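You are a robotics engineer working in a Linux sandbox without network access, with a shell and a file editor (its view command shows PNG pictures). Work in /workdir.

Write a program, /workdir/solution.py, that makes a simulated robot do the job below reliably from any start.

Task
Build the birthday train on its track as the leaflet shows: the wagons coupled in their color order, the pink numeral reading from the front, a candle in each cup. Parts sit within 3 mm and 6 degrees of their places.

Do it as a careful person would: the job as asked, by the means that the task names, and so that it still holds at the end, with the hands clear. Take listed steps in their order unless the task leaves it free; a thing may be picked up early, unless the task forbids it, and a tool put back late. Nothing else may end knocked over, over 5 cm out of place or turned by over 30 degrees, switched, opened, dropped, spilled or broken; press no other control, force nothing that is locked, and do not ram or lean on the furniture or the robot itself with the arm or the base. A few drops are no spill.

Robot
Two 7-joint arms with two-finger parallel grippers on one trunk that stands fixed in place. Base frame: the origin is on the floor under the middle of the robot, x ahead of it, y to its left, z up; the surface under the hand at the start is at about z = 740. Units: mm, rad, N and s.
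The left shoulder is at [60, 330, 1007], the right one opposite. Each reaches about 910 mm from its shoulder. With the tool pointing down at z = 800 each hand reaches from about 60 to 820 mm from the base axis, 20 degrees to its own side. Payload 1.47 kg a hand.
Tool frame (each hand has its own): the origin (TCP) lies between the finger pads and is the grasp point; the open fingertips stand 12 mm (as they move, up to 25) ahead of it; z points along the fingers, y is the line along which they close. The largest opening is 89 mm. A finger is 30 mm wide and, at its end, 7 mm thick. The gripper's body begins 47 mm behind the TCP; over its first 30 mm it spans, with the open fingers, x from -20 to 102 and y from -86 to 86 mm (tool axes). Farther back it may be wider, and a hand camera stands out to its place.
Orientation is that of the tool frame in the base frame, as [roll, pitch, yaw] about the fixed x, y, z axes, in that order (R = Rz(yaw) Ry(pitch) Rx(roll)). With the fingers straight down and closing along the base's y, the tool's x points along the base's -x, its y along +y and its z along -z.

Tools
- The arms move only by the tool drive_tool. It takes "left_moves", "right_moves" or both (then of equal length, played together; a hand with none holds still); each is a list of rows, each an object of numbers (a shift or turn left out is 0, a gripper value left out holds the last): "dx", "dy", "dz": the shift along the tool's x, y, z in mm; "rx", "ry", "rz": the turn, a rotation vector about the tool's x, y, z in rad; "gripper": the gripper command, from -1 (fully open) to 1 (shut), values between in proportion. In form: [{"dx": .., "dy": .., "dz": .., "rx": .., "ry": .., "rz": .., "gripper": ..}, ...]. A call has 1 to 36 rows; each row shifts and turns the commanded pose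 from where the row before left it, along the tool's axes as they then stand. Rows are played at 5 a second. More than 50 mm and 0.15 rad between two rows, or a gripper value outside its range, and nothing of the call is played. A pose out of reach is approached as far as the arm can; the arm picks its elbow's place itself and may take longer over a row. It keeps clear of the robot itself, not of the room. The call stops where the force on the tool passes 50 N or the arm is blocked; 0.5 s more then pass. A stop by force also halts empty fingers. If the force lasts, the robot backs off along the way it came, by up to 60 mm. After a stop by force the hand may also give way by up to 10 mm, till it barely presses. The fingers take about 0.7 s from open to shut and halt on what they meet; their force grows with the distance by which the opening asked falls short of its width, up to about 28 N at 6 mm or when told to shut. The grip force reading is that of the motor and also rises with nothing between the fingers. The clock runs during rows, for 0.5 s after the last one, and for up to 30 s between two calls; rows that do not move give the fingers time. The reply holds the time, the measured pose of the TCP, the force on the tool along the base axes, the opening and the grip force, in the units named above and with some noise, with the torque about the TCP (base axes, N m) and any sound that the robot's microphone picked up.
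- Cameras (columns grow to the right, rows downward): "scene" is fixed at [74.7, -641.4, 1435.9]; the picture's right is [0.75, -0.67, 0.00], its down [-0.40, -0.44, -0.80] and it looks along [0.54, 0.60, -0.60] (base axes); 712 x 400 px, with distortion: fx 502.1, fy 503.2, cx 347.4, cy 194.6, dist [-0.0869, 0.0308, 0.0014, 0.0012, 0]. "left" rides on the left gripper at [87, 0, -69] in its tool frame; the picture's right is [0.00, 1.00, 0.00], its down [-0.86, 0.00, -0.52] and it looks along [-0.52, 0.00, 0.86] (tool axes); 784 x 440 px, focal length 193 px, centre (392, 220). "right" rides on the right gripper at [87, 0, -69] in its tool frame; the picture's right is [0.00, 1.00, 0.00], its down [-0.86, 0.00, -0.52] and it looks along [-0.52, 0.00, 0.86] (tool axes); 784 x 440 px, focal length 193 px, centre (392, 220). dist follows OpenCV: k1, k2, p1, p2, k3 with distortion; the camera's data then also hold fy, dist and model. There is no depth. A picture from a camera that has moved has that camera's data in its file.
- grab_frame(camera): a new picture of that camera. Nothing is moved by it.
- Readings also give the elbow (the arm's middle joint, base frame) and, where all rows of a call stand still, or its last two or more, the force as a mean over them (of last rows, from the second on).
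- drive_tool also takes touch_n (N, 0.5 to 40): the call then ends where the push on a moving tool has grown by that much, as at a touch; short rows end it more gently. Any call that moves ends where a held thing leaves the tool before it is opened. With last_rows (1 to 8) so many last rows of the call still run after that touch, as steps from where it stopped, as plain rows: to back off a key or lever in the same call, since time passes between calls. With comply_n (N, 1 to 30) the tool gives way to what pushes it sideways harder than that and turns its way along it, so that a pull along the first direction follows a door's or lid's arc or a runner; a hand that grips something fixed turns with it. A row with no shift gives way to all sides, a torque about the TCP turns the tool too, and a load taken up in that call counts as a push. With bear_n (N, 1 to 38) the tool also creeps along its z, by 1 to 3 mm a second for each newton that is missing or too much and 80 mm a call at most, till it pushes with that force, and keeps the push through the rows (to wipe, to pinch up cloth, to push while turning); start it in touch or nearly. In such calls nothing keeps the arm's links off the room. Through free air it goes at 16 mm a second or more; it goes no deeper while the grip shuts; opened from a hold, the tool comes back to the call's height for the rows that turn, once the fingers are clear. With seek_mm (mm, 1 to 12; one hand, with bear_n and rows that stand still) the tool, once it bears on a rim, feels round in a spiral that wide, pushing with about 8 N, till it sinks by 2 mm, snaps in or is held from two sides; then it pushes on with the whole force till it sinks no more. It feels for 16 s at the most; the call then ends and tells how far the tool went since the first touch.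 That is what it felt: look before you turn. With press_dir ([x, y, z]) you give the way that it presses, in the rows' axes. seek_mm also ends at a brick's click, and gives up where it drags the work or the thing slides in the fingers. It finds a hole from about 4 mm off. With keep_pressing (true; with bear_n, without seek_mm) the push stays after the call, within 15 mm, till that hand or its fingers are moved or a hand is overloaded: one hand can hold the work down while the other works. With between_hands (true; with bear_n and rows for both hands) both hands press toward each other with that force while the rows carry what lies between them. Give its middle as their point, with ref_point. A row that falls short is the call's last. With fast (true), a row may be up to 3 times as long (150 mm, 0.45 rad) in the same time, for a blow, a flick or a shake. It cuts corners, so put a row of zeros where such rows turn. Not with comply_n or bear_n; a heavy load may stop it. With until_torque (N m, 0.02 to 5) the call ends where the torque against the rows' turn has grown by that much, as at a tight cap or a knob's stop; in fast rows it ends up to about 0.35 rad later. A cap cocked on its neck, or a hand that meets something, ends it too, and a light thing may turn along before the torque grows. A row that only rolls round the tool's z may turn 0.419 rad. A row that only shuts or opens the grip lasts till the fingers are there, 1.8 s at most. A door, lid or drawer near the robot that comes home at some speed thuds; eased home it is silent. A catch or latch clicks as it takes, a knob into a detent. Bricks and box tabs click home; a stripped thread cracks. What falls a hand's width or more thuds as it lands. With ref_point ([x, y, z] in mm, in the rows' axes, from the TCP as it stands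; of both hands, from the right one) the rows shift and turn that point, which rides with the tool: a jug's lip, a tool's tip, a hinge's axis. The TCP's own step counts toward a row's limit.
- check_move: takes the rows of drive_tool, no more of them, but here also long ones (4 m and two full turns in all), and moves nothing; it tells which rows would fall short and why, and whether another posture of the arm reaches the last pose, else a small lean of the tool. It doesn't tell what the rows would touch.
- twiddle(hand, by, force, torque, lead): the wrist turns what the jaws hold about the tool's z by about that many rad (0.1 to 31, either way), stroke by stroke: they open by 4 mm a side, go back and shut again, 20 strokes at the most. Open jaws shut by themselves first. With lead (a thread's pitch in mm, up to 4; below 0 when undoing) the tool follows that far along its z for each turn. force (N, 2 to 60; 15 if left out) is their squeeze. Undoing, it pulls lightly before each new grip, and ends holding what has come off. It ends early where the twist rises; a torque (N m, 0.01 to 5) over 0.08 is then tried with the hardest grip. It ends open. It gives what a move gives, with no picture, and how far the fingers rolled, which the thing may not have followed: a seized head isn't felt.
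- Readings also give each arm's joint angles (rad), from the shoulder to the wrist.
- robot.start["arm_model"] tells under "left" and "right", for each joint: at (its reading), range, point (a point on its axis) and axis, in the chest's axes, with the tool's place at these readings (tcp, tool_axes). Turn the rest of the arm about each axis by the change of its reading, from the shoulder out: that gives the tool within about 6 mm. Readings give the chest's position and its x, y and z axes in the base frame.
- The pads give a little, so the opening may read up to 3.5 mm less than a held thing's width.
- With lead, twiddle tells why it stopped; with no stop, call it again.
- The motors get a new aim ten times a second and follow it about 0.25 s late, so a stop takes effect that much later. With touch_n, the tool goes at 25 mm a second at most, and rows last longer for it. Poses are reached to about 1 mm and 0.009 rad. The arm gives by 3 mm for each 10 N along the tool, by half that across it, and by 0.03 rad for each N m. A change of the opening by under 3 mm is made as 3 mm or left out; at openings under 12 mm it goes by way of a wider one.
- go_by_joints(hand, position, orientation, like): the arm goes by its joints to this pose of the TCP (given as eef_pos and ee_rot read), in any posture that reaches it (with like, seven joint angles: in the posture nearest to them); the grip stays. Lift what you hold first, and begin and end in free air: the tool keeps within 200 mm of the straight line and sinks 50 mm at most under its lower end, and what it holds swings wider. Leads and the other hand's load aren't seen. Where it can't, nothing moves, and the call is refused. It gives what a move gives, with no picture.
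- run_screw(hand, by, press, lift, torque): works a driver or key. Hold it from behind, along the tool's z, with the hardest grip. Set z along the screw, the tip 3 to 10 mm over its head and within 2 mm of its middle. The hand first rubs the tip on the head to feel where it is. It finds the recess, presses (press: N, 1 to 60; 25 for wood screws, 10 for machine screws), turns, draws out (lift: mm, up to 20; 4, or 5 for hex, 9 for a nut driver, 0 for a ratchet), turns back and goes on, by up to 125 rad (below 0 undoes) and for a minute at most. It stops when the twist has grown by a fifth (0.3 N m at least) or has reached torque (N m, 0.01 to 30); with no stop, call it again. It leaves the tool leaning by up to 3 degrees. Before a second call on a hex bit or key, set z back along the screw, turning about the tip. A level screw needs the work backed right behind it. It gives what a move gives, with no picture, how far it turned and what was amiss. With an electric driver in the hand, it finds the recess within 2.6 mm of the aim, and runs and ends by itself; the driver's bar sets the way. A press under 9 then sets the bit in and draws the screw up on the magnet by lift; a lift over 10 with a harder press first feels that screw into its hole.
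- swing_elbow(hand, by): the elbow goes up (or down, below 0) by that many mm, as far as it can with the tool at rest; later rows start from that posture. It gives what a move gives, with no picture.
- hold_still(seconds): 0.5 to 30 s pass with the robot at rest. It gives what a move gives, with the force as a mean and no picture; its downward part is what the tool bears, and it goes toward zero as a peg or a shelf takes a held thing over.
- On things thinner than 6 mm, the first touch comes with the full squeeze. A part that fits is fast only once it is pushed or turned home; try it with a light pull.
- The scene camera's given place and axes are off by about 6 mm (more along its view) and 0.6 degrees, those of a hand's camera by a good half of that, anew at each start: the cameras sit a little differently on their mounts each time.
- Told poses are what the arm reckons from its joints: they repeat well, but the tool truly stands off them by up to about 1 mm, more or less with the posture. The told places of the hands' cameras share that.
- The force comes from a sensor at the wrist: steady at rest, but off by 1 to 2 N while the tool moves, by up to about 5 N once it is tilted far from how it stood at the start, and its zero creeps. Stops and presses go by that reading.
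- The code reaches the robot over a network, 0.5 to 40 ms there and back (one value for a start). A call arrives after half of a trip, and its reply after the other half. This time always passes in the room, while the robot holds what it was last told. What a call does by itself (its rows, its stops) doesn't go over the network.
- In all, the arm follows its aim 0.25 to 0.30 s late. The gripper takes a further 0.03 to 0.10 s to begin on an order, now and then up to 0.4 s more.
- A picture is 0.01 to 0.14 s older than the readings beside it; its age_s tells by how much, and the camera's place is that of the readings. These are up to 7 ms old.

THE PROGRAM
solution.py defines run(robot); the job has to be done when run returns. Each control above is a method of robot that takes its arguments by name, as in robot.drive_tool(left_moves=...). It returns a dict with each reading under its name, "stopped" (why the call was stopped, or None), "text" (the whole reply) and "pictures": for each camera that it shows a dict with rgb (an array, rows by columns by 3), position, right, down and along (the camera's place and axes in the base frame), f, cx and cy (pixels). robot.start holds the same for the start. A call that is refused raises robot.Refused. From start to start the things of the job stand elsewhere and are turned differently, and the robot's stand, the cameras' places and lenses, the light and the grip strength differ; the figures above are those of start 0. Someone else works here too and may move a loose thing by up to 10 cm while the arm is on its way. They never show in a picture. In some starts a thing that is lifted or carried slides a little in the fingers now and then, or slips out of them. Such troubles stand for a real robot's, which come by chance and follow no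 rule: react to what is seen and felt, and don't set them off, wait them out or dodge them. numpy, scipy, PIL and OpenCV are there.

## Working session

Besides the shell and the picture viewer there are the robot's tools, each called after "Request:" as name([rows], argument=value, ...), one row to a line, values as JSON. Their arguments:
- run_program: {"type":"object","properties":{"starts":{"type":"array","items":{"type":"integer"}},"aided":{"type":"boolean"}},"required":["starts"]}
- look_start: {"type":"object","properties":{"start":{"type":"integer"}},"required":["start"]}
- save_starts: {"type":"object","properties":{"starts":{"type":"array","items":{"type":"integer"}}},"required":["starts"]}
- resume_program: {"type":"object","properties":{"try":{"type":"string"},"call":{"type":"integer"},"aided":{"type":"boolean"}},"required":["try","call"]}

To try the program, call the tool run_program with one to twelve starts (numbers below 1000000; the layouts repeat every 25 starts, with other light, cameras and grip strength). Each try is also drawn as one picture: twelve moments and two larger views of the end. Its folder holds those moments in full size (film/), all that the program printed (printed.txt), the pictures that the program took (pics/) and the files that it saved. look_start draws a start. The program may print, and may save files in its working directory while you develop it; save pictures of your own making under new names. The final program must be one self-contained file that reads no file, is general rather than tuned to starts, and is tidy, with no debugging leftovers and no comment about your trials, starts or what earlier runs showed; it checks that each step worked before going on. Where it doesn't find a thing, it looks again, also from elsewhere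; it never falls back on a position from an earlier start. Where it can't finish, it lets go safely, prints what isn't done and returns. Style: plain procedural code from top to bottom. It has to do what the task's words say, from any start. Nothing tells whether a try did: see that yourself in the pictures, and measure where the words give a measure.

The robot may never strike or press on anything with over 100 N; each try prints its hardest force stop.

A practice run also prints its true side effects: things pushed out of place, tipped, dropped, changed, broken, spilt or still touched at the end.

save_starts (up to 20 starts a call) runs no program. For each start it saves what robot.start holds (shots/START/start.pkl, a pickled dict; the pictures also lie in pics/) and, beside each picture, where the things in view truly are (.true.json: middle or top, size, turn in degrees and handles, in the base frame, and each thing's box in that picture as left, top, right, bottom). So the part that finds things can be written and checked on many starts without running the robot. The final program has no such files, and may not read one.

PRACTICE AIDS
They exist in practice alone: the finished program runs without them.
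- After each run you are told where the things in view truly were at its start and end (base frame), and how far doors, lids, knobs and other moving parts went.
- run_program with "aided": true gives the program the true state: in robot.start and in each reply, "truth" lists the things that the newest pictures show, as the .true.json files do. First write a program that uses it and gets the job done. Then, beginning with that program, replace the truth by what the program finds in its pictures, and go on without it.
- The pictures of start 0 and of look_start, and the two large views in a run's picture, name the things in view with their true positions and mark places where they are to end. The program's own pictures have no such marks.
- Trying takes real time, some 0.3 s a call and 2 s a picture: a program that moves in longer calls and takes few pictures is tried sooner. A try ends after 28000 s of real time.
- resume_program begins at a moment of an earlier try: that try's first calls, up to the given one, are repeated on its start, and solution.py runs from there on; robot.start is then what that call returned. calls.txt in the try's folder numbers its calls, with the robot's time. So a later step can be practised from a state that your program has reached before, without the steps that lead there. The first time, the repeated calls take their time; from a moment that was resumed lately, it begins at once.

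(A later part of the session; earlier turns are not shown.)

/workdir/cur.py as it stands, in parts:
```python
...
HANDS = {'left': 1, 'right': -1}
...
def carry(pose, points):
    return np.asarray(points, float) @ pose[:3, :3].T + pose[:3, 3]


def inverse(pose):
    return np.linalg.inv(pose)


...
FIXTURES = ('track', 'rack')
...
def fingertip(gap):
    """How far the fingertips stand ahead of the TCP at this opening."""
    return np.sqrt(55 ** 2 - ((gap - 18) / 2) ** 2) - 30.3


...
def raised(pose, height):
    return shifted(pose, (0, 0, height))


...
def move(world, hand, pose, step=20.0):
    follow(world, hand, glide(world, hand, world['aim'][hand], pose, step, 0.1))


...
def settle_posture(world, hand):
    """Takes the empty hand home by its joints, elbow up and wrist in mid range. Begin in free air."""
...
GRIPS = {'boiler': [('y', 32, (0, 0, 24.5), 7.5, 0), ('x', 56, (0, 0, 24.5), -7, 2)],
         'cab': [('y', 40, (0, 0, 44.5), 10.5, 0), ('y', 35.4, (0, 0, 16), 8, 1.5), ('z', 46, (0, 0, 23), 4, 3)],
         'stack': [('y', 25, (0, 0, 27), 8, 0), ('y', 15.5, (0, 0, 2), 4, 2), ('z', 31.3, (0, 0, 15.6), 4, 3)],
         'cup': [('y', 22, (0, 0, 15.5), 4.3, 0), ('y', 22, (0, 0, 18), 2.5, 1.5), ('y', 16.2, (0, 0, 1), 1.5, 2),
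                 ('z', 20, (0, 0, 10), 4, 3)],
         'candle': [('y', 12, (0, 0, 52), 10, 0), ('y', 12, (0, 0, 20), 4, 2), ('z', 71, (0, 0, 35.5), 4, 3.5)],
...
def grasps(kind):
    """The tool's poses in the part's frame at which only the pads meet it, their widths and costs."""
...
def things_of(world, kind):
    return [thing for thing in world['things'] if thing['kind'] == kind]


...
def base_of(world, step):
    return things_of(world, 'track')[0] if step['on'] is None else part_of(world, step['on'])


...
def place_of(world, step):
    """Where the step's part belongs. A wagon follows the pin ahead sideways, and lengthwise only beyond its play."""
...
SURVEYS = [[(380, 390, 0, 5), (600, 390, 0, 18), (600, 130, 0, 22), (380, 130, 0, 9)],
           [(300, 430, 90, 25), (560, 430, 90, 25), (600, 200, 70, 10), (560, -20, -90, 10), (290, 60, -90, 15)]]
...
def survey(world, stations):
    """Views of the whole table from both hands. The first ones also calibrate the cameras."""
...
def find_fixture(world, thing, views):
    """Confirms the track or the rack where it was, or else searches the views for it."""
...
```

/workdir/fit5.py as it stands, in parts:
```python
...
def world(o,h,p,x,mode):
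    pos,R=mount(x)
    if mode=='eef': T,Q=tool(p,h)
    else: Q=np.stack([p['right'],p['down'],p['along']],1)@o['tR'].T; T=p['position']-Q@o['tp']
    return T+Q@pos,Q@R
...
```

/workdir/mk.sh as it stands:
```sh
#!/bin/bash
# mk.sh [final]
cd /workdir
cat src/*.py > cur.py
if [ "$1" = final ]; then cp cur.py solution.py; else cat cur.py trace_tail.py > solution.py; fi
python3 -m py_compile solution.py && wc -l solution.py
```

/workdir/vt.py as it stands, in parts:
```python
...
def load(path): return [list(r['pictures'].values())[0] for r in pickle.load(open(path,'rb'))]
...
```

```bash
cd /workdir && sed -n 276,300p runs/040_start4009/calls.txt | cut -c1-200; ls runs/040_start4009/pics | sed -n 150,170p; cat end_tail.py | head -40; cat src/i_find.py
```

```text
276 481.2 s grab_frame
277 482.4 s drive_tool
278 484.6 s drive_tool
279 486.1 s hold_still
280 487.6 s drive_tool
281 489.2 s drive_tool
282 492.6 s drive_tool
283 492.6 s grab_frame
284 497.8 s drive_tool
285 497.8 s grab_frame
286 503.1 s drive_tool
287 503.1 s grab_frame
288 509.2 s check_move
289 516.0 s drive_tool
290 517.2 s drive_tool
291 517.2 s grab_frame
292 518.2 s drive_tool
293 520.6 s drive_tool
294 520.6 s grab_frame
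295 522.1 s drive_tool
296 523.3 s drive_tool
297 524.8 s drive_tool
298 526.0 s drive_tool
299 529.5 s drive_tool
300 529.6 s grab_frame
307_right.png
311_right.json
311_right.png
315_right.json
315_right.png
322_right.json
322_right.png
324_right.json
324_right.png
326_right.json
326_right.png
331_right.json
331_right.png
334_right.json
334_right.png
340_right.json
340_right.png
342_right.json
342_right.png
345_right.json
345_right.png

# dev: start from a finished train
def build(world, _build=build):
    if world.setdefault('dev', 0): return _build(world)
    world['dev'] = 1
    for step in world['steps']:
        thing = next(t for t in things_of(world, step['kind']) if t['step'] is None)
        thing.update(pose=place_of(world, step), parent=base_of(world, step), step=step, lead=None)
def begin(world):
    for hand in HANDS: settle_posture(world, hand)
    views = survey(world, SURVEYS[0])
    for kind in FIXTURES: find_fixture(world, things_of(world, kind)[0], views)


# ---------------------------------------------------------------- keeping track of the things

# Survey poses for the left hand, as x, y, heading and lean; the right hand mirrors them.
# The leans differ, so that no edge lies behind the fingers twice while the camera is calibrated.
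SURVEYS = [[(380, 390, 0, 5), (600, 390, 0, 18), (600, 130, 0, 22), (380, 130, 0, 9)],
           [(300, 430, 90, 25), (560, 430, 90, 25), (600, 200, 70, 10), (560, -20, -90, 10), (290, 60, -90, 15)]]
# Search scores that settle it or leave it possible.
SURE, POSSIBLE = 0.7, 0.45
# The share of an outline that confirms a pose, the one that shows a part to be in its seat, and within how many pixels.
CONFIRMED, SEATED, BLUR = 0.45, 0.55, 1.3
# How far a part may be off its seat. Along the line of sight the rack tells better than a candle where that stands.
SEAT_SPREAD = (1.5, 1.5, 0.7, 2, 2, 2)
RACK_SPREAD = (0.05, 1.2, 0.05, 0.05, 0.05, 0.05)


def with_load(world, thing):
    """The thing and all that sits on it."""
    children = [child for child in known_things(world) if child['parent'] is thing]
    return [thing] + [part for child in children for part in with_load(world, child)]


def relocate(world, thing, pose):
    """Gives a thing a new pose, and moves along what sits on it."""
    for part in with_load(world, thing)[1:]:
        part['pose'] = pose @ inverse(thing['pose']) @ part['pose']
    thing['pose'] = pose


def doubt(world, thing):
    """Notes that a part, and what sits on it, has to be looked for again."""
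    for part in with_load(world, thing):
        part.update(lead=middle_of(part['kind'], part['pose']), parent=None, step=None)


def usual_spread(world, thing, views):
    """How far a thing's pose may be off.

    How the track stands lengthwise shows only near its ends: from all sides, or in one view till the cab is on.
    """
    if thing['kind'] == 'track':
        ends = carry(thing['pose'], [(0, 0, 0), (330, 0, 0)])
        near = sum(length((ends - view['tool'][:3, 3])[:, :2]).min() < 130 for view in views)
        shown = near >= (3 if things_of(world, 'cab')[0]['step'] else 1)
        return 2.0 if shown else 0.02, 2.0, 0.7, 0.05, 0.05, 0.4
    if thing['parent'] is None:
        return 2.0, 2.0, 0.7, 0.05, 0.05, 1.2
    play_room = 1.5 if thing['kind'] in WAGONS else 0.7
    return play_room, play_room, 0.3, 0.05, 0.05, 1.2


def at_known_height(world, thing):
    """A thing's pose, at the height that it must have as a fixture or in its place, and never sunk into the table."""
    kind, pose = thing['kind'], thing['pose']
    if thing['step']:
        return raised(pose, (place_of(world, thing['step']) - pose)[2, 3])
    if kind in FIXTURES:
        return raised(pose, TABLE - pose[2, 3])
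    return raised(pose, max(0, TABLE - carry(pose, SHAPES[kind]['points'])[:, 2].min()))


def refresh(world, thing, views, spread=None):
    """Fits a thing, after what it sits on, to new views. Tells how well they confirm it, or 0 if they don't."""
    if not views:
        return 0.0
    if thing['parent'] is not None:
        refresh(world, thing['parent'], views)
    kind, held = thing['kind'], world['held']
    others = shapes_of(known_things(world, thing))
    if held:
        others.append((SHAPES[held['thing']['kind']], views[-1]['tool'] @ held['pose']))
    guess = at_known_height(world, thing)
    about = guess if kind == 'track' else level_frame(guess[:3, 3], views[-1]['tool'])
    if thing['parent'] and thing['parent']['kind'] == 'rack':
        spread = RACK_SPREAD
    pose, quality = fit(views, kind, guess, spread or usual_spread(world, thing, views), others, about, BLUR)
    if quality < CONFIRMED:
        return 0.0
    relocate(world, thing, nearest_alike(kind, pose, thing['pose']))
    return quality


def survey_pictures(world, hand, stations):
    use_hand(world, hand)
    set_gap(world, hand, 89)
    taken = []
    for x, y, heading, lean in stations:
        if attempt(travel, world, hand, hand_pose(x, y * HANDS[hand], TABLE + 260, heading * HANDS[hand], lean)):
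            taken.append((world['robot'].grab_frame(camera=hand)['pictures'][hand], tool_pose(world, hand)))
    return taken


def survey(world, stations):
    """Views of the whole table from both hands. The first ones also calibrate the cameras."""
    views = []
    for hand in reversed(HANDS):
        taken = survey_pictures(world, hand, stations)
        if taken and world['mount_quality'][hand] < 0.8:
            mount, quality = calibrate([picture for picture, _ in taken])
            if quality > world['mount_quality'][hand]:
                world['mount'][hand], world['mount_quality'][hand] = mount, quality
        views += [make_view(picture, tool, world['mount'][hand], 89) for picture, tool in taken]
    world['bare'] |= bare_table(views)
    world['surroundings'] = surroundings(world['bare'], known_things(world))
    return views


def search_table(world, views, kind, others, tumbled=False, near=None):
    def allowed(place):
        on_table = place[0] > 150 and world['surroundings'][cells(place)] < 110
        return on_table and (near is None or length((place - near)[:2]) < 260)

    return search(views, kind, shapes_of(others), allowed, tumbled)


def find_fixture(world, thing, views):
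    """Confirms the track or the rack where it was, or else searches the views for it."""
    kind, known = thing['kind'], thing['pose'] is not None
    if known and refresh(world, thing, views):
        return
    found = search_table(world, views, kind, [other for other in known_things(world, thing) if not other['parent']])
    if not found or found[0][0] < (SEATED if known else POSSIBLE):
        return
    if known:
        return relocate(world, thing, nearest_alike(kind, found[0][1], thing['pose']))
    thing['pose'] = found[0][1]
    for candle, seat in zip(things_of(world, 'candle'), seats_on(thing, 'candle')):
        if candle['pose'] is None:
            candle.update(pose=seat, parent=thing)


def take_stock(world, stations, leave_out=None):
    """Surveys the table for the track, the rack and all missing parts. Returns the views that it took."""
    views = survey(world, stations)
    for kind in FIXTURES:
        find_fixture(world, things_of(world, kind)[0], views)
    for kind in dict.fromkeys([*LOOSE, 'candle']):
        missing = [thing for thing in things_of(world, kind) if thing['pose'] is None and thing is not leave_out]
        for thing, (score, pose) in zip(missing, missing and search_table(world, views, kind, known_things(world))):
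            if score > POSSIBLE:
                thing.update(pose=pose, lead=None if score > SURE and pose[2, 2] > 0.999 else middle_of(kind, pose))
    world['surroundings'] = surroundings(world['bare'], known_things(world))
    return views


def look_around(world, place):
    """Views of a place from three sides, with the hand that is nearer."""
    hand = min(HANDS, key=lambda name: length(world['shoulder'][name] - place))
    use_hand(world, hand)
    set_gap(world, hand, 89)
    outward = place[:2] - world['shoulder'][hand][:2]
    spot = world['shoulder'][hand][:2] + unit(outward) * np.clip(length(outward), 300, 640)
    bearing = np.degrees(np.arctan2(outward[1], outward[0]))
    turns = (110, 0, -110) if wrist_twist(world, hand) < 0 else (-110, 0, 110)
    return [look(world, hand) for turn in turns
            if attempt(travel, world, hand, hand_pose(*spot, TABLE + 160, bearing + turn, 12))]


def neighbours(world, place, reach):
    """The known things that come within reach of a place, seen from above."""
    return [thing for thing in known_things(world)
            if length((carry(thing['pose'], box_round(thing['kind'])) - place)[:, :2]).min() < reach]


def free_seats(world, kind):
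    """The pose, parent and step that a part of this kind would have in each free seat, on the train or off it."""
    seats = [dict(pose=place_of(world, step), parent=base_of(world, step), step=step)
             for step in ready_steps(world, kind)]
    seats += [dict(pose=seat, parent=thing, step=None) for thing in world['things']
              if not thing['step'] and not in_doubt(thing) for seat in seats_on(thing, kind)]
    taken = [thing['pose'] for thing in known_things(world) if thing['kind'] == kind]
    return [seat for seat in seats if all(length((seat['pose'] - pose)[:3, 3]) > 8 for pose in taken)]


def look_closely(world, kind, place, follow_up=True):
    """The score and pose of the best match for a lost part round a place, and the views that show it."""
    views = look_around(world, place)
    for thing in neighbours(world, place, 100):
        if thing['kind'] in FIXTURES:
            find_fixture(world, thing, views)
    for thing in neighbours(world, place, 200):
        if thing['kind'] not in FIXTURES:
            refresh(world, thing, views)
    others = known_things(world)
    seated = [fit(views, kind, seat['pose'], SEAT_SPREAD, shapes_of(others), blur=BLUR)
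              for seat in free_seats(world, kind) if length((seat['pose'][:3, 3] - place)[:2]) < 150]
    found = [(quality + 0.08, pose) for pose, quality in seated if quality > SEATED]
    for tumbled in (False, True):
        if all(score < 0.82 for score, _ in found):
            found += search_table(world, views, kind, others, tumbled, place)
    score, pose = best_first([*found, (0.0, None)])[0]
    if follow_up and pose is not None and length((middle_of(kind, pose) - place)[:2]) > 110:
        return best_first([(score - 0.1, pose, views), look_closely(world, kind, middle_of(kind, pose), False)])[0]
    return score, pose, views


def find_again(world, thing):
    """Looks closely where a part was last. If that doesn't settle it, surveys the table for more leads."""
    kind, leads = thing['kind'], [] if thing['lead'] is None else [thing['lead']]
    thing.update(pose=None, lead=None)
    best = (0.0, None, [])
    for stations in [None, *SURVEYS]:
        if stations:
            views = take_stock(world, stations, thing)
            leads = [middle_of(kind, pose) for _, pose in search_table(world, views, kind, known_things(world))]
        for lead in leads[:3]:
            if best[0] < SURE:
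                best = best_first([best, look_closely(world, kind, lead)])[0]
        if best[0] > (POSSIBLE if stations else SURE):
            break
    else:
        raise Impasse(f'the {kind} part is nowhere to be seen')
    _, pose, views = best
    thing.update(next((seat for seat in free_seats(world, kind) if is_at(kind, pose, seat['pose'])), dict(pose=pose)))
    for other in neighbours(world, middle_of(kind, pose), 120):
        if other is not thing and other['kind'] not in FIXTURES and not refresh(world, other, views):
            doubt(world, other)
```

```bash
cd /workdir && cat trace_tail.py | head -120; python3 - <<'E'
import pickle, cv2, numpy as np
ims=[]
for n in (77,78,83,93):
    v=pickle.load(open(f'runs/040_start4009/view{n:03d}.pkl','rb'))
    print(type(v), list(v.keys()) if isinstance(v,dict) else len(v))
E
```

```text
# ================= development tracing (not part of the final program) =================
import pickle as _pickle, time as _time, traceback as _tb
_LOG = open('trace.txt', 'w'); _W = {}; _VIEWS = []; _FITS = []; _TRUTH = {}
_NAME = {'train track': 'track', 'engine boiler': 'boiler', 'smoke stack': 'stack', 'engine cab': 'cab', 'purple wagon': 'purple',
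         'blue wagon': 'blue', 'orange wagon': 'orange', 'number four': 'numeral', 'candle cup': 'cup', 'birthday candle': 'candle'}
def _T(*a):
    print('%7.1f' % _W.get('clock', 0), *a, file=_LOG, flush=True)
def _P(p):
    if p is None: return 'None'
    e = Rotation.from_matrix(p[:3, :3]).as_euler('xyz', degrees=True)
    return '(%.1f %.1f %.1f | y%.1f p%.1f r%.1f)' % (*p[:3, 3], e[2], e[1], e[0])
def _true(kind, pose):
    c = [t for t in _W.get('truth', []) if _NAME.get(t['name']) == kind]
    if not c or pose is None: return ''
    m = carry(pose, {'track': (165, 0, 0), 'boiler': (-2.5, 0, 26.5)}.get(kind, SHAPES[kind]['middle']))
    t = min(c, key=lambda t: length(np.array(t['centre']) - m))
    d = m - t['centre']
    return ' TRUE err(%.1f %.1f %.1f) yaw %s' % (*d, t.get('yaw'))
class _Robot:
    def __init__(s, r): s.r = r; s.start = r.start; s.Refused = r.Refused; s.n = 0; _W['truth'] = r.start.get('truth', [])
    def __getattr__(s, name):
        def call(**k):
            s.n += 1
            try: r = getattr(s.r, name)(**k)
            except s.r.Refused as e:
                _T('   #%d %s REFUSED %s' % (s.n, name, e)); raise
            _W['clock'] = r.get('clock', _W.get('clock', 0))
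            if r.get('truth'): _W['truth'] = r['truth']
            if name == 'drive_tool':
                h = 'left' if 'left_moves' in k else 'right'; rows = k[h + '_moves']
                _T('   #%d %s %d rows %s -> %s gap %.1f F %s %s' % (s.n, h, len(rows), {a: b for a, b in k.items() if 'moves' not in a} or rows[-1].get('gripper', ''),
                   np.round(r[h + '_eef_pos'], 1), r[h + '_finger_gap'], np.round(r[h + '_force'], 1), r['stopped'] or ''),
                   *[l for l in r['text'].split('\n') if 'sound' in l.lower() or 'heard' in l.lower()])
            elif name == 'check_move': _T('   #%d check: %s' % (s.n, r['text'][:150].replace('\n', ' ')))
            elif name == 'go_by_joints': _T('   #%d joints %s %s' % (s.n, k['hand'], np.round(r[k['hand'] + '_joint angles'], 2)), r['stopped'] or '')
            else: _T('   #%d %s' % (s.n, name), k)
            return r
        return call
def _wrap(name, after=None, before=None):
    f = globals()[name]
    def g(*a, **k):
        if before: _T(name, before(*a, **k))
        t = _time.process_time()
        r = f(*a, **k)
        if after: _T(' ', name, after(r, *a, **k), '[%.1fs]' % (_time.process_time() - t))
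        return r
    globals()[name] = g
def _mv(r, picture, tool, mount, gap):
    r['id'] = len(_VIEWS); _VIEWS.append(1)
    ok, png = cv2.imencode('.png', np.asarray(picture['rgb']))
    _pickle.dump(dict(png=png, f=picture['f'], cx=picture['cx'], cy=picture['cy'], tool=tool, mount=mount, gap=gap, truth=_W.get('truth')), open('view%03d.pkl' % r['id'], 'wb'))
    return 'v%d %s' % (r['id'], _P(tool))
_wrap('make_view', _mv)
def _names(others):
    kinds = {id(m): k for k, m in SHAPES.items()}
    return [(kinds[id(m)], p) for m, p in others]
_fit = fit; _depth = [0]
def fit(views, kind, guess, spread, others=(), about=None, blur=0.9):
    r = _fit(views, kind, guess, spread, others, about, blur)
    if not _depth[0]:
        _FITS.append(dict(views=[v['id'] for v in views], kind=kind, guess=guess, spread=spread, others=_names(others), about=about, result=r))
        d = r[0][:3, 3] - guess[:3, 3]
        _T('    fit%d %s v%s q%.2f %s moved(%.1f %.1f %.1f) %.1fdeg%s' % (len(_FITS) - 1, kind, [v['id'] for v in views], r[1], _P(r[0]), *d, np.degrees(length(turn_between(guess, r[0]))), _true(kind, r[0])))
    return r
_search = search
def search(views, kind, others, allowed, *a, **k):
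    _depth[0] += 1; t = _time.process_time()
    r = _search(views, kind, others, allowed, *a, **k)
    _depth[0] -= 1
    _FITS.append(dict(views=[v['id'] for v in views], kind=kind, others=_names(others), result=r))
    _T('    search%d %s v%s [%.1fs]' % (len(_FITS) - 1, kind, [v['id'] for v in views], _time.process_time() - t))
    for s, p in r[:6]: _T('        %.2f %s%s' % (s, _P(p), _true(kind, p)))
    return r
_wrap('calibrate', lambda r, p: 'q%.2f %s' % (r[1], _P(r[0])))
_wrap('plan_transfer', lambda r, w, t, g: '%s %s final=%s w%s take%s give%s' % (t['kind'], r['hand'], r['leg'] == 'last', r['width'], _P(t['pose'] @ r['approach']), _P(r['target'] @ r['grasp'])))
_wrap('work_on', before=lambda w, s: '========== ' + s['name'])
for _n in ('rough_plan', 'pick_up', 'set_down', 'put_away', 'feel_in', 'let_go', 'take_stock', 'look_around', 'find_again', 'recover'):
    _wrap(_n, before=lambda *a, **k: '')
_wrap('lower', lambda r, w, h, *a, **k: '%s %s' % (r, a))
_wrap('height_left', lambda r, *a: '%.1f' % r)
_wrap('sits_right', lambda r, w, t, *a: '%s %s' % (r, np.round(apart(t['kind'], t['pose'], place_of(w, t['step'])), 1)))
_init = Setback.__init__
def _si(s, *a):
    _T('!!!!! SETBACK', *a); Exception.__init__(s, *a)
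Setback.__init__ = _si
_run = run
def run(robot):
    t = _time.time()
    try: _run(_Robot(robot))
    except Exception:
        _T(_tb.format_exc()); print(_tb.format_exc()[-1200:])
    _pickle.dump(_FITS, open('fits.pkl', 'wb'))
    print('clock %.0f real %.0f' % (_W.get('clock', 0), _time.time() - t))
_wrap('strays', lambda r, w, t: '%s %s' % (t['kind'], r.T.round(1).tolist()))
_wrap('true_up', before=lambda *a: '')
<class 'dict'> ['png', 'f', 'cx', 'cy', 'tool', 'mount', 'gap', 'truth']
<class 'dict'> ['png', 'f', 'cx', 'cy', 'tool', 'mount', 'gap', 'truth']
<class 'dict'> ['png', 'f', 'cx', 'cy', 'tool', 'mount', 'gap', 'truth']
<class 'dict'> ['png', 'f', 'cx', 'cy', 'tool', 'mount', 'gap', 'truth']
```

```bash
cd /workdir && python3 - <<'E'
import pickle, cv2, numpy as np
ims=[]
for n in (77,78,83,92,93,94):
    v=pickle.load(open(f'runs/040_start4009/view{n:03d}.pkl','rb'))
    im=cv2.imdecode(v['png'],1)[:,:,::-1]
    c=im[130:270,322:462]
    ims.append(cv2.resize(c,None,fx=3,fy=3,interpolation=cv2.INTER_CUBIC))
cv2.imwrite('view/cuphead.png',np.vstack([np.hstack(ims[:3]),np.hstack(ims[3:])]))
E
```

```text
(no output)
```

View /workdir/view/cuphead.png

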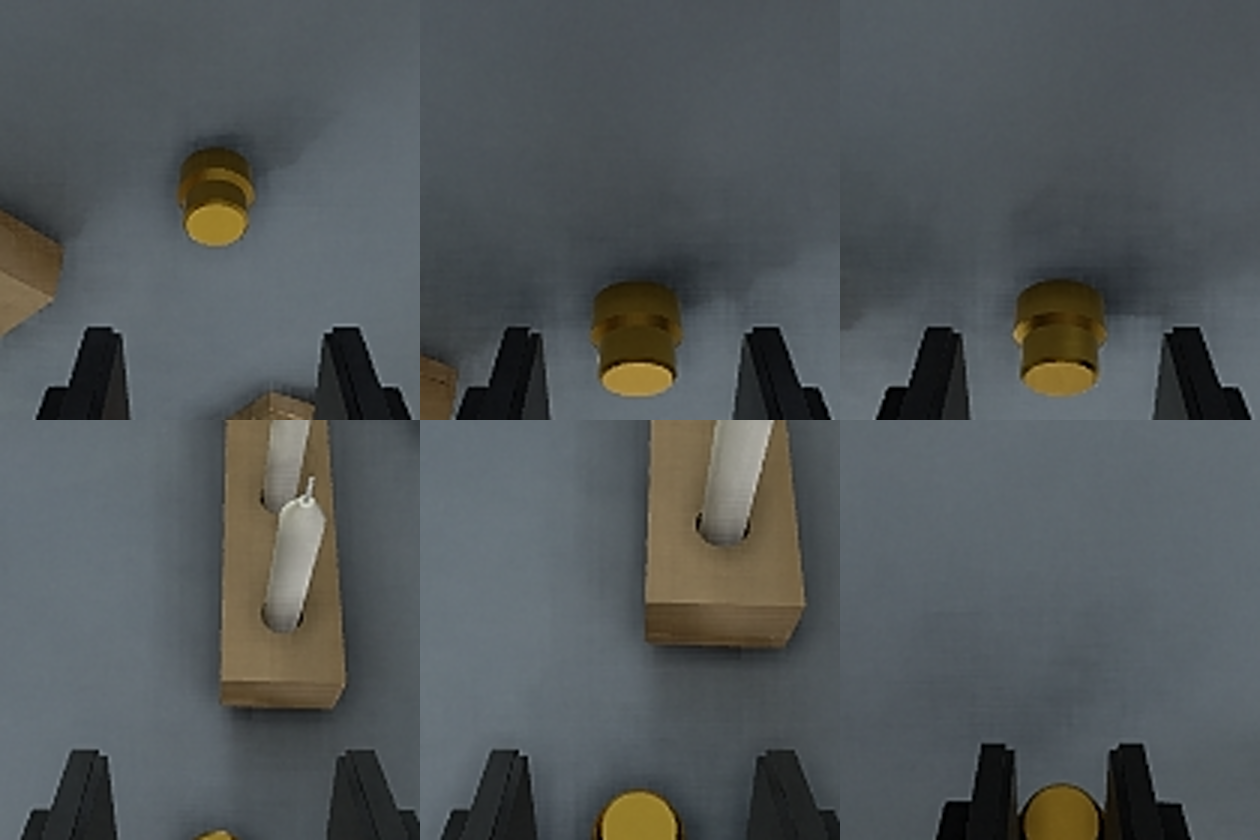

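```bash
cd /workdir && cat > t_foot.py <<'E'
import cur as C, numpy as np, collections
for depth in (1.5, 4, 5, 6):
    C.GRIPS['cup'][2] = ('y', 16.2, (0, 0, 1), depth, 2)
    C.grasps.cache_clear()
    tools, widths, costs = C.grasps('cup')
    sel = widths == 16.2
    d = collections.defaultdict(list)
    for t, c in zip(tools[sel], costs[sel]):
        pitch = round(np.degrees(np.arctan2(t[0, 2], t[2, 2])))
        local = C.carry(C.inverse(t), (0, 0, 1))
        d[pitch].append((round(-local[0], 1), round(C.fingertip(16.2) - local[2], 1)))
    print(depth, sel.sum(), len(tools))
    for p in sorted(d):
        if p >= 0: print('   ', p, sorted(set((abs(float(a)), float(b)) for a, b in d[p])))
E
OMP_NUM_THREADS=1 python3 t_foot.py
```

```text
1.5 272 2192
    0 [(0.0, 1.5), (4.5, 1.5), (7.0, 1.5), (8.0, 1.5), (12.5, 1.5)]
    10 [(0.0, 1.5), (4.5, 1.5), (7.0, 1.5), (8.0, 1.5), (12.5, 1.5)]
    20 [(0.0, 1.5), (4.5, 1.5), (7.0, 1.5), (8.0, 1.5), (12.5, 1.5)]
    35 [(0.0, 1.5), (4.5, 1.5), (7.0, 1.5), (8.0, 1.5), (12.5, 1.5)]
    45 [(0.0, 1.5), (4.5, 1.5), (7.0, 1.5), (8.0, 1.5), (12.5, 1.5)]
    55 [(0.0, 1.5), (4.5, 1.5), (7.0, 1.5), (8.0, 1.5), (12.5, 1.5)]
    70 [(7.0, 1.5), (8.0, 1.5), (12.5, 1.5)]
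    80 [(7.0, 1.5), (8.0, 1.5), (12.5, 1.5)]
    90 [(7.0, 1.5), (8.0, 1.5), (12.5, 1.5)]
    100 [(7.0, 1.5), (8.0, 1.5), (12.5, 1.5)]
    110 [(8.0, 1.5), (12.5, 1.5)]
    125 [(12.5, 1.5)]
4 244 2164
    0 [(0.0, 3.0), (0.0, 4.0), (4.5, 3.0), (7.0, 4.0), (8.0, 3.0), (12.5, 3.0)]
    10 [(0.0, 3.0), (0.0, 4.0), (4.5, 3.0), (7.0, 4.0), (8.0, 3.0), (12.5, 3.0)]
    20 [(0.0, 3.0), (0.0, 4.0), (4.5, 3.0), (7.0, 4.0), (8.0, 3.0), (12.5, 3.0)]
    35 [(0.0, 3.0), (0.0, 4.0), (4.5, 3.0), (7.0, 4.0), (8.0, 3.0), (12.5, 3.0)]
    45 [(0.0, 3.0), (4.5, 3.0), (7.0, 4.0), (8.0, 3.0), (12.5, 3.0)]
    55 [(7.0, 4.0), (8.0, 3.0), (12.5, 3.0)]
    70 [(8.0, 3.0), (12.5, 3.0)]
    80 [(7.0, 4.0), (8.0, 3.0), (12.5, 3.0)]
    90 [(7.0, 4.0), (8.0, 3.0), (12.5, 3.0)]
    100 [(7.0, 4.0), (8.0, 3.0), (12.5, 3.0)]
    110 [(8.0, 3.0), (12.5, 3.0)]
    125 [(12.5, 3.0)]
    135 [(12.5, 3.0)]
    170 [(7.0, 4.0)]
    180 [(7.0, 4.0)]
5 220 2140
    0 [(0.0, 3.0), (0.0, 5.0), (4.5, 3.0), (7.0, 5.0), (8.0, 3.0), (12.5, 3.0)]
    10 [(0.0, 3.0), (0.0, 5.0), (4.5, 3.0), (7.0, 5.0), (8.0, 3.0), (12.5, 3.0)]
    20 [(0.0, 3.0), (0.0, 5.0), (4.5, 3.0), (7.0, 5.0), (8.0, 3.0), (12.5, 3.0)]
    35 [(0.0, 3.0), (4.5, 3.0), (7.0, 5.0), (8.0, 3.0), (12.5, 3.0)]
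    45 [(0.0, 3.0), (4.5, 3.0), (8.0, 3.0), (12.5, 3.0)]
    55 [(8.0, 3.0), (12.5, 3.0)]
    70 [(8.0, 3.0), (12.5, 3.0)]
    80 [(7.0, 5.0), (8.0, 3.0), (12.5, 3.0)]
    90 [(7.0, 5.0), (8.0, 3.0), (12.5, 3.0)]
    100 [(8.0, 3.0), (12.5, 3.0)]
    110 [(8.0, 3.0), (12.5, 3.0)]
    125 [(12.5, 3.0)]
    135 [(12.5, 3.0)]
    180 [(7.0, 5.0)]
6 212 2132
    0 [(0.0, 3.0), (0.0, 6.0), (4.5, 3.0), (7.0, 6.0), (8.0, 3.0), (12.5, 3.0)]
    10 [(0.0, 3.0), (0.0, 6.0), (4.5, 3.0), (7.0, 6.0), (8.0, 3.0), (12.5, 3.0)]
    20 [(0.0, 3.0), (0.0, 6.0), (4.5, 3.0), (7.0, 6.0), (8.0, 3.0), (12.5, 3.0)]
    35 [(0.0, 3.0), (4.5, 3.0), (8.0, 3.0), (12.5, 3.0)]
    45 [(0.0, 3.0), (4.5, 3.0), (8.0, 3.0), (12.5, 3.0)]
    55 [(8.0, 3.0), (12.5, 3.0)]
    70 [(8.0, 3.0), (12.5, 3.0)]
    80 [(8.0, 3.0), (12.5, 3.0)]
    90 [(7.0, 6.0), (8.0, 3.0), (12.5, 3.0)]
    100 [(8.0, 3.0), (12.5, 3.0)]
    110 [(8.0, 3.0), (12.5, 3.0)]
    125 [(12.5, 3.0)]
    135 [(12.5, 3.0)]
    180 [(7.0, 6.0)]
```

```bash
cd /workdir && cat src/e_room.py src/f_motion.py
```

```text
# ---------------------------------------------------------------- what stands in the way
# Maps hold heights over the table in cells of 1 mm: rows along x, columns along y.

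MAP_SIZE = (1152, 1600)
MAP_CORNER = np.array([0.0, -800.0])


def cells(points):
    index = (np.asarray(points)[..., :2] - MAP_CORNER).astype(int)
    return index[..., 0].clip(0, MAP_SIZE[0] - 1), index[..., 1].clip(0, MAP_SIZE[1] - 1)


def heights_of(things):
    heights = np.zeros(MAP_SIZE, np.uint8)
    solids = [carry(thing['pose'], points) for thing in things for _, points in SHAPES[thing['kind']]['solids']]
    for points in sorted(solids, key=lambda solid: solid[:, 2].max()):
        fill(heights, (points[:, :2] - MAP_CORNER)[:, ::-1], max(1, round(points[:, 2].max() - TABLE)))
    return heights


def bare_table(views):
    """The cells that these views show as bare table top."""
    x, y = np.mgrid[2:MAP_SIZE[0]:4, 2:MAP_SIZE[1]:4] + MAP_CORNER[:, None, None]
    grid = np.dstack([x, y, np.full(x.shape, TABLE)])
    bare = np.zeros(x.shape, np.uint8)
    for view in views:
        near = length(grid - view['pose'][:3, 3]) < 750
        bare |= lookup(view['colours']['table'] & view['open'], project(view, grid)) & near
    bare = cv2.morphologyEx(cv2.medianBlur(bare, 3), cv2.MORPH_OPEN, square(5))
    _, labels, stats, _ = cv2.connectedComponentsWithStats(bare, connectivity=4)
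    largest = (labels == 1 + stats[1:, 4].argmax()) if len(stats) > 1 else bare
    return np.kron(largest, square(4)).astype(np.uint8)


def surroundings(bare, things):
    """Heights for the large areas that aren't the table: the leaning leaflet and all beyond the edges."""
    known = bare | (cv2.dilate(heights_of(things), square(21)) > 0)
    foreign = cv2.morphologyEx(1 - known, cv2.MORPH_OPEN, square(91)) > 0
    rows = np.arange(MAP_SIZE[0])[:, None]
    last_table = np.maximum.accumulate(np.where(foreign, -1, rows), axis=0)
    heights = np.where(last_table < 0, 1, np.minimum(1.8 * (rows - last_table), 255))
    heights[:, (~foreign).sum(0) < 300] = 255
    return heights.astype(np.uint8)


def obstacle_maps(world, leave_out=None):
    """The heights of everything, widened for the fingers, for the hand's body and for the wrist."""
    heights = np.maximum(world['surroundings'], heights_of(known_things(world, leave_out)))
    return {name: cv2.dilate(heights, square(size)) for name, size in (('fingers', 5), ('body', 17), ('wrist', 101))}


def known_things(world, leave_out=None):
    return [thing for thing in world['things'] if thing['pose'] is not None and thing is not leave_out]


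def shapes_of(things):
    return [(SHAPES[thing['kind']], thing['pose']) for thing in things]


def box_points(xs, ys, zs, spacing):
    """Points all over a box's surface."""
    axes = [np.linspace(lo, hi, int(np.ceil(abs(hi - lo) / spacing)) + 1) for lo, hi in (xs, ys, zs)]
    points = np.array(list(itertools.product(*axes)))
    return points[((points == points.min(0)) | (points == points.max(0))).any(1)]


@functools.lru_cache(maxsize=None)
def box_round(kind):
    points = SHAPES[kind]['points']
    return box_points(*zip(points.min(0), points.max(0)), 12)


@functools.lru_cache(maxsize=None)
def hand_points(width, opening):
    """Points on the fingers, as they sweep between width and opening, and on the rest of the hand."""
    tip, inner, outer = fingertip(max(width, 18)), width / 2 + 1.5, opening / 2
    fingers = np.vstack([box_points((-15.5, 15.5), (inner, outer + 7.4), (tip - 13, tip), 6.5),
                         box_points((-15.5, 15.5), (inner, outer + 7.4), (tip - 42, tip - 23), 16),
                         box_points((-8, 8), (outer + 14, outer + 14), (tip - 35, tip - 11), 8)])
    links = np.vstack([box_points((-14, 14), (outer + out, outer + out), (tip - back, tip - back), 14)
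                       for out, back in ((17, 38), (29, 50), (42, 62), (42, 76))])
    body = np.vstack([links, links * [1, -1, 1], box_points((-24, 24), (-48, 48), (-79, -47), 16),
                      box_points((-40, 40), (-50, 50), (-130, -90), 25),
                      box_points((54, 102), (-30, 30), (-79, -47), 16)])
    return np.vstack([fingers, fingers * [1, -1, 1]]), body


def posture(shoulder, tools):
    """For the elbow-up arm: its stretch, the wrist's twist and bend, and points along wrist and forearm."""
    along = tools[:, :3, 2]
    hub = wrist = tools[:, :3, 3] - 247 * along
    for _ in range(3):
        arm = wrist - shoulder
        stretch = length(arm)
        fold = np.arccos(np.clip((stretch ** 2 + 351 ** 2 - 298 ** 2) / (2 * 351 * stretch), -1, 1))
        slope = np.arcsin(arm[:, 2] / stretch) - fold - 0.22
        forearm = np.column_stack([unit(arm[:, :2]) * np.cos(slope)[:, None], np.sin(slope)])
        offset = unit(forearm - (forearm * along).sum(1)[:, None] * along)
        wrist = hub - 76 * offset
    twist = -np.arctan2((offset * tools[:, :3, 1]).sum(1), (offset * tools[:, :3, 0]).sum(1))
    bend = np.arccos((forearm * along).sum(1).clip(-1, 1))
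    return length(wrist - shoulder), twist, bend, np.stack([hub, hub + 80 * along, wrist, wrist - 90 * forearm], 1)


def height_over(heights, tools, points):
    points = points @ tools[:, :3, :3].transpose(0, 2, 1) + tools[:, None, :3, 3]
    return (points[..., 2] - heights[cells(points)]).min(1) - TABLE


def clearance(world, maps, hand, tools, width, opening):
    """How far the hand could sink from each of these poses before it meets something."""
    fingers, body = hand_points(round(width), round(opening))
    arm = posture(world['shoulder'][hand], tools)[3]
    return np.min([height_over(maps['fingers'], tools, fingers), height_over(maps['body'], tools, body) - 4,
                   (arm[..., 2] - maps['wrist'][cells(arm)]).min(1) - TABLE - 62], 0)


# ---------------------------------------------------------------- moving the arms

RESTING_JOINTS = [0, -0.5, 0, 2.4, 0, 1.25, 0]


def hand_pose(x, y, z, heading, lean=0.0):
    """The tool pointing down with its camera toward heading, the fingers leaning that way by lean."""
    return frame(x, y, z, heading, -lean, 180)


def raised(pose, height):
    return shifted(pose, (0, 0, height))


def tool_pose(world, hand):
    roll, pitch, yaw = np.degrees(world['state'][hand + '_ee_rot'])
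    return frame(*world['state'][hand + '_eef_pos'], yaw, pitch, roll)


def finger_gap(world, hand):
    return world['state'][hand + '_finger_gap']


def wrist_twist(world, hand):
    model = world['robot'].start['arm_model'][hand]
    return world['state'][hand + '_joint angles'][6] * np.sign(np.dot(model['axis'][6], model['tool_axes'][2]))


def glide(world, hand, start, end, step, turn_step, twist=None):
    """Evenly spaced poses from start to end, turning the way round that the wrist allows."""
    if twist is None:
        twist = wrist_twist(world, hand)
    axis = np.cross(start[:3, 2], end[:3, 2])
    swing = unit(axis) * np.arctan2(length(axis), start[:3, 2] @ end[:3, 2])
    rest = inverse(turned(start, swing, start[:3, 3])) @ end
    spin = np.arctan2(rest[1, 0], rest[0, 0])
    wanted = posture(world['shoulder'][hand], end[None])[1][0] - twist
    if abs(spin) > 0.5 or length(end[:3, 3] - start[:3, 3]) > 150:
        spin += 2 * np.pi * np.round((wanted - spin) / (2 * np.pi))
    shift = end[:3, 3] - start[:3, 3]
    count = int(np.ceil(max(length(shift) / step, np.hypot(spin, length(swing)) / turn_step, 1e-3)))
    return np.array([shifted(turned(start, swing * t, start[:3, 3]), shift * t) @ frame(yaw=np.degrees(spin * t))
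                     for t in np.linspace(0, 1, count + 1)])


def rows_through(poses):
    steps = [inverse(before) @ after for before, after in zip(poses, poses[1:])]
    return [dict(zip(('dx', 'dy', 'dz', 'rx', 'ry', 'rz'), map(float, [*step[:3, 3], *turn_between(np.eye(4), step)])))
            for step in steps]


def play(world, hand, rows, **options):
    """Plays rows, and tells why they were stopped, if they were. Notices when the held part is gone."""
    for first in range(0, len(rows), 36):
        world['state'] = world['robot'].drive_tool(**{hand + '_moves': rows[first:first + 36]}, **options)
        if world['state']['stopped']:
            break
    held = world['held']
    if held and held['hand'] == hand and finger_gap(world, hand) < held['width'] - 5:
        world['state'] = world['robot'].hold_still(seconds=1)
        world['aim'][hand] = tool_pose(world, hand)
        if finger_gap(world, hand) > 4:
            held['width'] = finger_gap(world, hand) + 1
            raise Setback('it has turned in the fingers')
        held['thing']['lead'] = world['aim'][hand][:3, 3]
        world['held'] = None
        raise Setback('it slipped out of the fingers')
    return world['state']['stopped']


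def follow(world, hand, poses):
    """Goes through the poses, the first of which is the present aim, and lets the arm settle."""
    stopped = play(world, hand, rows_through([*poses, poses[-1]]))
    if not stopped and length((tool_pose(world, hand) - poses[-1])[:3, 3]) > 1.8:
        stopped = play(world, hand, rows_through([poses[-1]] * 3))
    tool = tool_pose(world, hand)
    miss = (tool - poses[-1])[:3, 3]
    trust = 0.25 if length(miss) < 2 and not stopped else 1.0
    turn = turn_between(poses[-1], tool)
    world['aim'][hand] = shifted(turned(poses[-1], trust * turn, poses[-1][:3, 3]), trust * miss)
    if stopped or length(miss) > 8:
        raise Setback('the arm fell short' + (f' ({stopped})' if stopped else ''))


def move(world, hand, pose, step=20.0):
    follow(world, hand, glide(world, hand, world['aim'][hand], pose, step, 0.1))


def lower(world, hand, depth, step, force):
    """Goes straight down by depth, or until the push reaches force. Tells whether it touched."""
    start = world['aim'][hand]
    poses = glide(world, hand, start, raised(start, -depth), step, 0.1)
    touched = play(world, hand, rows_through(poses), touch_n=force)
    world['aim'][hand] = raised(start, tool_pose(world, hand)[2, 3] - start[2, 3] if touched else -depth)
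    return bool(touched)


def set_gap(world, hand, gap):
    play(world, hand, [{'gripper': float(np.clip(1 - gap / 44.4, -1, 1))}])


def travel(world, hand, end):
    """Goes to end over everything in the way, and no higher than needed."""
    held, start = world['held'], world['aim'][hand]
    maps = obstacle_maps(world, held and held['thing'])
    fine = glide(world, hand, start, end, 8, 0.03)
    gap = finger_gap(world, hand)
    room = clearance(world, maps, hand, fine, gap, gap) - (8 if held else 20)
    if held:
        load = carry(held['pose'], box_round(held['thing']['kind']))
        room = np.minimum(room, height_over(maps['body'], fine, load) - 12)
    needed = fine[:, 2, 3] + np.maximum(-room, 0)
    needed = np.minimum(np.maximum.accumulate(needed), np.maximum.accumulate(needed[::-1])[::-1])
    corners = [*range(0, len(fine) - 1, 4), len(fine) - 1]
    way = [raised(fine[i], needed[max(i - 4, 0):i + 5].max() - fine[i, 2, 3]) for i in corners]
    poses = [start]
    for corner in [way[0], way[0], *way, way[-1], end]:
        poses += list(glide(world, hand, poses[-1], corner, 30 if held else 45, 0.14)[1:])
    follow(world, hand, poses)


def in_reach(world, hand, stops):
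    """Whether the robot says that the hand can go through these poses, from where it is now."""
    poses, twist = [world['aim'][hand]], None
    for stop in stops:
        poses += list(glide(world, hand, poses[-1], stop, 250, 1.0, twist)[1:])
        twist = posture(world['shoulder'][hand], stop[None])[1][0]
    try:
        return 'fall short' not in world['robot'].check_move(**{hand + '_moves': rows_through(poses)})['text']
    except world['robot'].Refused:
        return False


def home(world, hand):
    x, y, _ = world['shoulder'][hand]
    return hand_pose(x + 280, y + 130 * HANDS[hand], TABLE + 260, 25 * HANDS[hand])


def settle_posture(world, hand):
    """Takes the empty hand home by its joints, elbow up and wrist in mid range. Begin in free air."""
    pose = home(world, hand)
    try:
        world['state'] = world['robot'].go_by_joints(
            hand=hand, position=pose[:3, 3].tolist(), like=RESTING_JOINTS,
            orientation=Rotation.from_matrix(pose[:3, :3]).as_euler('xyz').tolist())
    except world['robot'].Refused:
        return False
    world['aim'][hand] = tool_pose(world, hand)
    return True


def park(world, hand):
    if length((world['aim'][hand] - home(world, hand))[:3, 3]) > 10:
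        if not attempt(travel, world, hand, home(world, hand)):
            attempt(move, world, hand, raised(world['aim'][hand], max(0, TABLE + 200 - world['aim'][hand][2, 3])))
        if world['aim'][hand][2, 3] > TABLE + 180:
            settle_posture(world, hand)


def use_hand(world, hand):
    park(world, 'left' if hand == 'right' else 'right')


def look(world, hand):
    picture = world['robot'].grab_frame(camera=hand)['pictures'][hand]
    return make_view(picture, tool_pose(world, hand), world['mount'][hand], round(finger_gap(world, hand)))
```

```bash
cd /workdir && sed -i "s/('y', 16.2, (0, 0, 1), 1.5, 2),/('y', 16.2, (0, 0, 1), 3.5, 2),/" src/g_plan.py && sed -i 's/(1.5, 4, 5, 6)/(3.5,)/' t_foot.py && cat > head_tail.py <<'E'

# dev: start with cup 4 lying loose
def build(world, _build=build):
    if world.setdefault('dev', 0): return _build(world)
    world['dev'] = 1
    for step in world['steps'][:10]:
        thing = next(t for t in things_of(world, step['kind']) if t['step'] is None)
        thing.update(pose=place_of(world, step), parent=base_of(world, step), step=step, lead=None)
    next(t for t in things_of(world, 'cup') if t['step'] is None)['lead'] = np.array([610., -332, 800])
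    return _build(world)
def begin(world):
    for hand in HANDS: move(world, hand, raised(world['aim'][hand], max(0, 1000 - world['aim'][hand][2, 3])))
    for hand in HANDS: settle_posture(world, hand)
    views = survey(world, SURVEYS[0])
    for kind in FIXTURES: find_fixture(world, things_of(world, kind)[0], views)
E
./mk.sh && OMP_NUM_THREADS=1 python3 t_foot.py && cat cur.py head_tail.py trace_tail.py > solution.py
```

```text
1898 solution.py
3.5 244 2164
    0 [(0.0, 3.0), (0.0, 3.5), (4.5, 3.0), (7.0, 3.5), (8.0, 3.0), (12.5, 3.0)]
    10 [(0.0, 3.0), (0.0, 3.5), (4.5, 3.0), (7.0, 3.5), (8.0, 3.0), (12.5, 3.0)]
    20 [(0.0, 3.0), (0.0, 3.5), (4.5, 3.0), (7.0, 3.5), (8.0, 3.0), (12.5, 3.0)]
    35 [(0.0, 3.0), (0.0, 3.5), (4.5, 3.0), (7.0, 3.5), (8.0, 3.0), (12.5, 3.0)]
    45 [(0.0, 3.0), (0.0, 3.5), (4.5, 3.0), (7.0, 3.5), (8.0, 3.0), (12.5, 3.0)]
    55 [(7.0, 3.5), (8.0, 3.0), (12.5, 3.0)]
    70 [(7.0, 3.5), (8.0, 3.0), (12.5, 3.0)]
    80 [(7.0, 3.5), (8.0, 3.0), (12.5, 3.0)]
    90 [(7.0, 3.5), (8.0, 3.0), (12.5, 3.0)]
    100 [(7.0, 3.5), (8.0, 3.0), (12.5, 3.0)]
    110 [(8.0, 3.0), (12.5, 3.0)]
    125 [(12.5, 3.0)]
    135 [(12.5, 3.0)]
```

Request:
resume_program(try="040_start4009", call=280, aided=true)

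```text
start 4009: the program ran to its end; ended at 891 s after 213 calls; force stops 0; side effects: none; picture: runs/041_start4009/film.png
truly, at the start (base frame, mm): train track middle [539.0, -4.0, 768.0], turned -94.0 degrees; engine boiler middle [429.0, 178.0, 767.0], turned -113.0 degrees; smoke stack middle [411.0, 360.0, 755.0], turned -22.0 degrees; engine cab middle [791.0, 306.0, 763.0], turned -178.0 degrees; purple wagon middle [658.0, 200.0, 755.0], turned -89.0 degrees; blue wagon middle [670.0, 326.0, 755.0], turned -161.0 degrees; orange wagon middle [736.0, 171.0, 755.0], turned -97.0 degrees; number four middle [875.0, -350.0, 772.0], turned -64.0 degrees; candle cup middle [628.0, -60.0, 750.0], turned -117.0 degrees; birthday candle middle [748.0, -119.0, 781.0], turned -107.0 degrees; candle cup middle [630.0, -213.0, 750.0], turned 104.0 degrees; birthday candle middle [733.0, -167.0, 781.0], turned -107.0 degrees; candle cup middle [618.0, -272.0, 750.0], turned -30.0 degrees; birthday candle middle [719.0, -215.0, 781.0], turned -107.0 degrees; candle cup middle [633.0, -394.0, 750.0], turned 1.0 degrees; birthday candle middle [704.0, -263.0, 781.0], turned -107.0 degrees
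truly, at the end (base frame, mm): train track middle [539.0, -4.0, 768.0], turned -94.0 degrees; engine boiler middle [552.0, 182.0, 801.0], turned -94.0 degrees; smoke stack middle [553.0, 195.0, 832.0], turned 138.0 degrees; engine cab middle [547.0, 128.0, 805.0], turned -94.0 degrees; purple wagon middle [542.0, 47.0, 767.0], turned -94.0 degrees; blue wagon middle [535.0, -54.0, 767.0], turned -94.0 degrees; orange wagon middle [528.0, -156.0, 767.0], turned -94.0 degrees; number four middle [542.0, 46.0, 806.0], turned -94.0 degrees; candle cup middle [537.0, -32.0, 784.0], turned -161.0 degrees; birthday candle middle [537.0, -32.0, 814.0], turned -64.0 degrees; candle cup middle [534.0, -76.0, 784.0], turned -123.0 degrees; birthday candle middle [534.0, -76.0, 814.0], turned -94.0 degrees; candle cup middle [529.0, -134.0, 784.0], turned -20.0 degrees; birthday candle middle [529.0, -135.0, 814.0], turned 72.0 degrees; candle cup middle [527.0, -179.0, 784.0], turned -117.0 degrees; birthday candle middle [526.0, -179.0, 814.0], turned -109.0 degrees
cup 4: it slipped out of the fingers
The train is built.
clock 891 real 497
```

```bash
cd /workdir && grep -n "plan_transfer\|SETBACK\|1 rows 1.0\|search\|work_on" runs/041_start4009/trace.txt | cut -c1-200 | head -50
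```

```text
35:  528.7     search0 track v[0, 1, 2, 3, 4, 5, 6, 7] [4.1s]
39:  528.7     search1 rack v[0, 1, 2, 3, 4, 5, 6, 7] [0.2s]
41:  528.7 work_on ========== cup 4
68:  554.6     search14 cup v[8, 9, 10] [0.2s]
72:  554.6 work_on ========== cup 4
73:  554.6   plan_transfer cup right final=False w16.2 take(645.3 -327.5 780.8 | y120.5 p19.1 r-179.7) give(608.6 -401.9 775.5 | y-23.3 p-52.0 r-156.0) [5.6s]
77:  568.8   plan_transfer cup right final=False w16.2 take(645.3 -327.5 780.8 | y120.5 p19.1 r-179.7) give(608.6 -401.9 775.5 | y-23.3 p-52.0 r-156.0) [5.4s]
80:  568.8   plan_transfer cup right final=False w22.0 take(643.4 -324.5 769.1 | y-59.2 p-54.1 r179.6) give(620.8 -402.7 775.6 | y171.0 p18.9 r164.7) [5.5s]
96:  590.5    #47 right 1 rows 1.0 -> [ 643.6 -322.6  768.1] gap 20.8 F [ 0.6 -0.6  1. ] 
110:  603.7 work_on ========== cup 4
127:  619.8     search27 cup v[14, 15, 16] [0.2s]
129:  619.8 work_on ========== cup 4
130:  619.8   plan_transfer cup right final=False w22.0 take(645.6 -401.1 771.6 | y-26.6 p27.8 r180.0) give(600.0 -361.8 770.7 | y-90.0 p-55.0 r-180.0) [5.7s]
146:  638.5    #69 right 1 rows 1.0 -> [ 647.  -402.   770.3] gap 20.5 F [ 0.5 -0.2 -0.2] 
160:  649.4 work_on ========== cup 4
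161:  649.4   plan_transfer cup right final=True w22.0 take(600.0 -380.0 775.9 | y90.0 p0.0 r180.0) give(526.8 -179.9 810.3 | y-93.3 p0.0 r-180.0) [0.4s]
176:  662.9    #83 right 1 rows 1.0 -> [ 600.5 -379.4  775.4] gap 20.5 F [ 0.4 -0.4  0.2] 
180:  666.9 !!!!! SETBACK it slipped out of the fingers
183:  668.5 work_on ========== cup 4
206:  684.1     search47 cup v[22, 23, 24] [0.2s]
210:  684.1 work_on ========== cup 4
211:  684.1   plan_transfer cup right final=False w22.0 take(606.0 -313.6 769.4 | y-113.2 p-48.7 r-180.0) give(571.9 -374.0 770.7 | y-120.0 p35.0 r180.0) [5.7s]
227:  700.5    #102 right 1 rows 1.0 -> [ 607.3 -313.8  768.2] gap 20.5 F [ 0.6 -0.6  0.6] 
241:  710.8 work_on ========== cup 4
242:  710.8   plan_transfer cup right final=True w22.0 take(580.0 -360.0 775.9 | y-120.0 p0.0 r180.0) give(526.3 -179.5 810.5 | y-93.5 p0.0 r-180.0) [0.3s]
257:  720.0    #116 right 1 rows 1.0 -> [ 580.6 -358.6  775.2] gap 20.5 F [ 0.3 -0.3  0. ] 
290:  731.6 work_on ========== candle 1
291:  731.6   plan_transfer candle right final=True w12 take(745.1 -121.5 811.5 | y43.0 p-10.0 r180.0) give(536.5 -36.0 845.6 | y86.2 p-10.0 r180.0) [0.5s]
309:  743.8    #133 right 1 rows 1.0 -> [ 745.5 -121.   811.8] gap 12.0 F [ 0.6 -0.3 -0.1] 
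345:  756.9 work_on ========== candle 2
346:  756.9   plan_transfer candle right final=True w12 take(732.2 -169.7 812.0 | y-106.9 p10.0 r-180.0) give(532.8 -79.3 844.7 | y-93.9 p10.0 r180.0) [0.3s]
365:  771.6    #151 right 1 rows 1.0 -> [ 732.1 -169.8  812.4] gap 12.0 F [ 0.7 -0.2 -0.2] 
401:  784.7 work_on ========== candle 3
402:  784.7   plan_transfer candle right final=True w12 take(718.2 -215.3 811.3 | y88.0 p0.0 r-180.0) give(528.1 -134.0 845.1 | y-93.6 p0.0 r-180.0) [0.3s]
420:  798.1    #168 right 1 rows 1.0 -> [ 718.7 -214.9  811.3] gap 11.5 F [ 1.  -0.2  0.6] 
456:  813.8 work_on ========== candle 4
457:  813.8   plan_transfer candle right final=True w12 take(703.6 -263.0 811.0 | y-92.0 p-0.0 r-180.0) give(525.7 -178.0 845.4 | y-93.6 p0.0 r-180.0) [0.3s]
475:  822.9    #185 right 1 rows 1.0 -> [ 703.5 -263.   812.1] gap 11.5 F [ 0.6 -0.1  0.1] 
```

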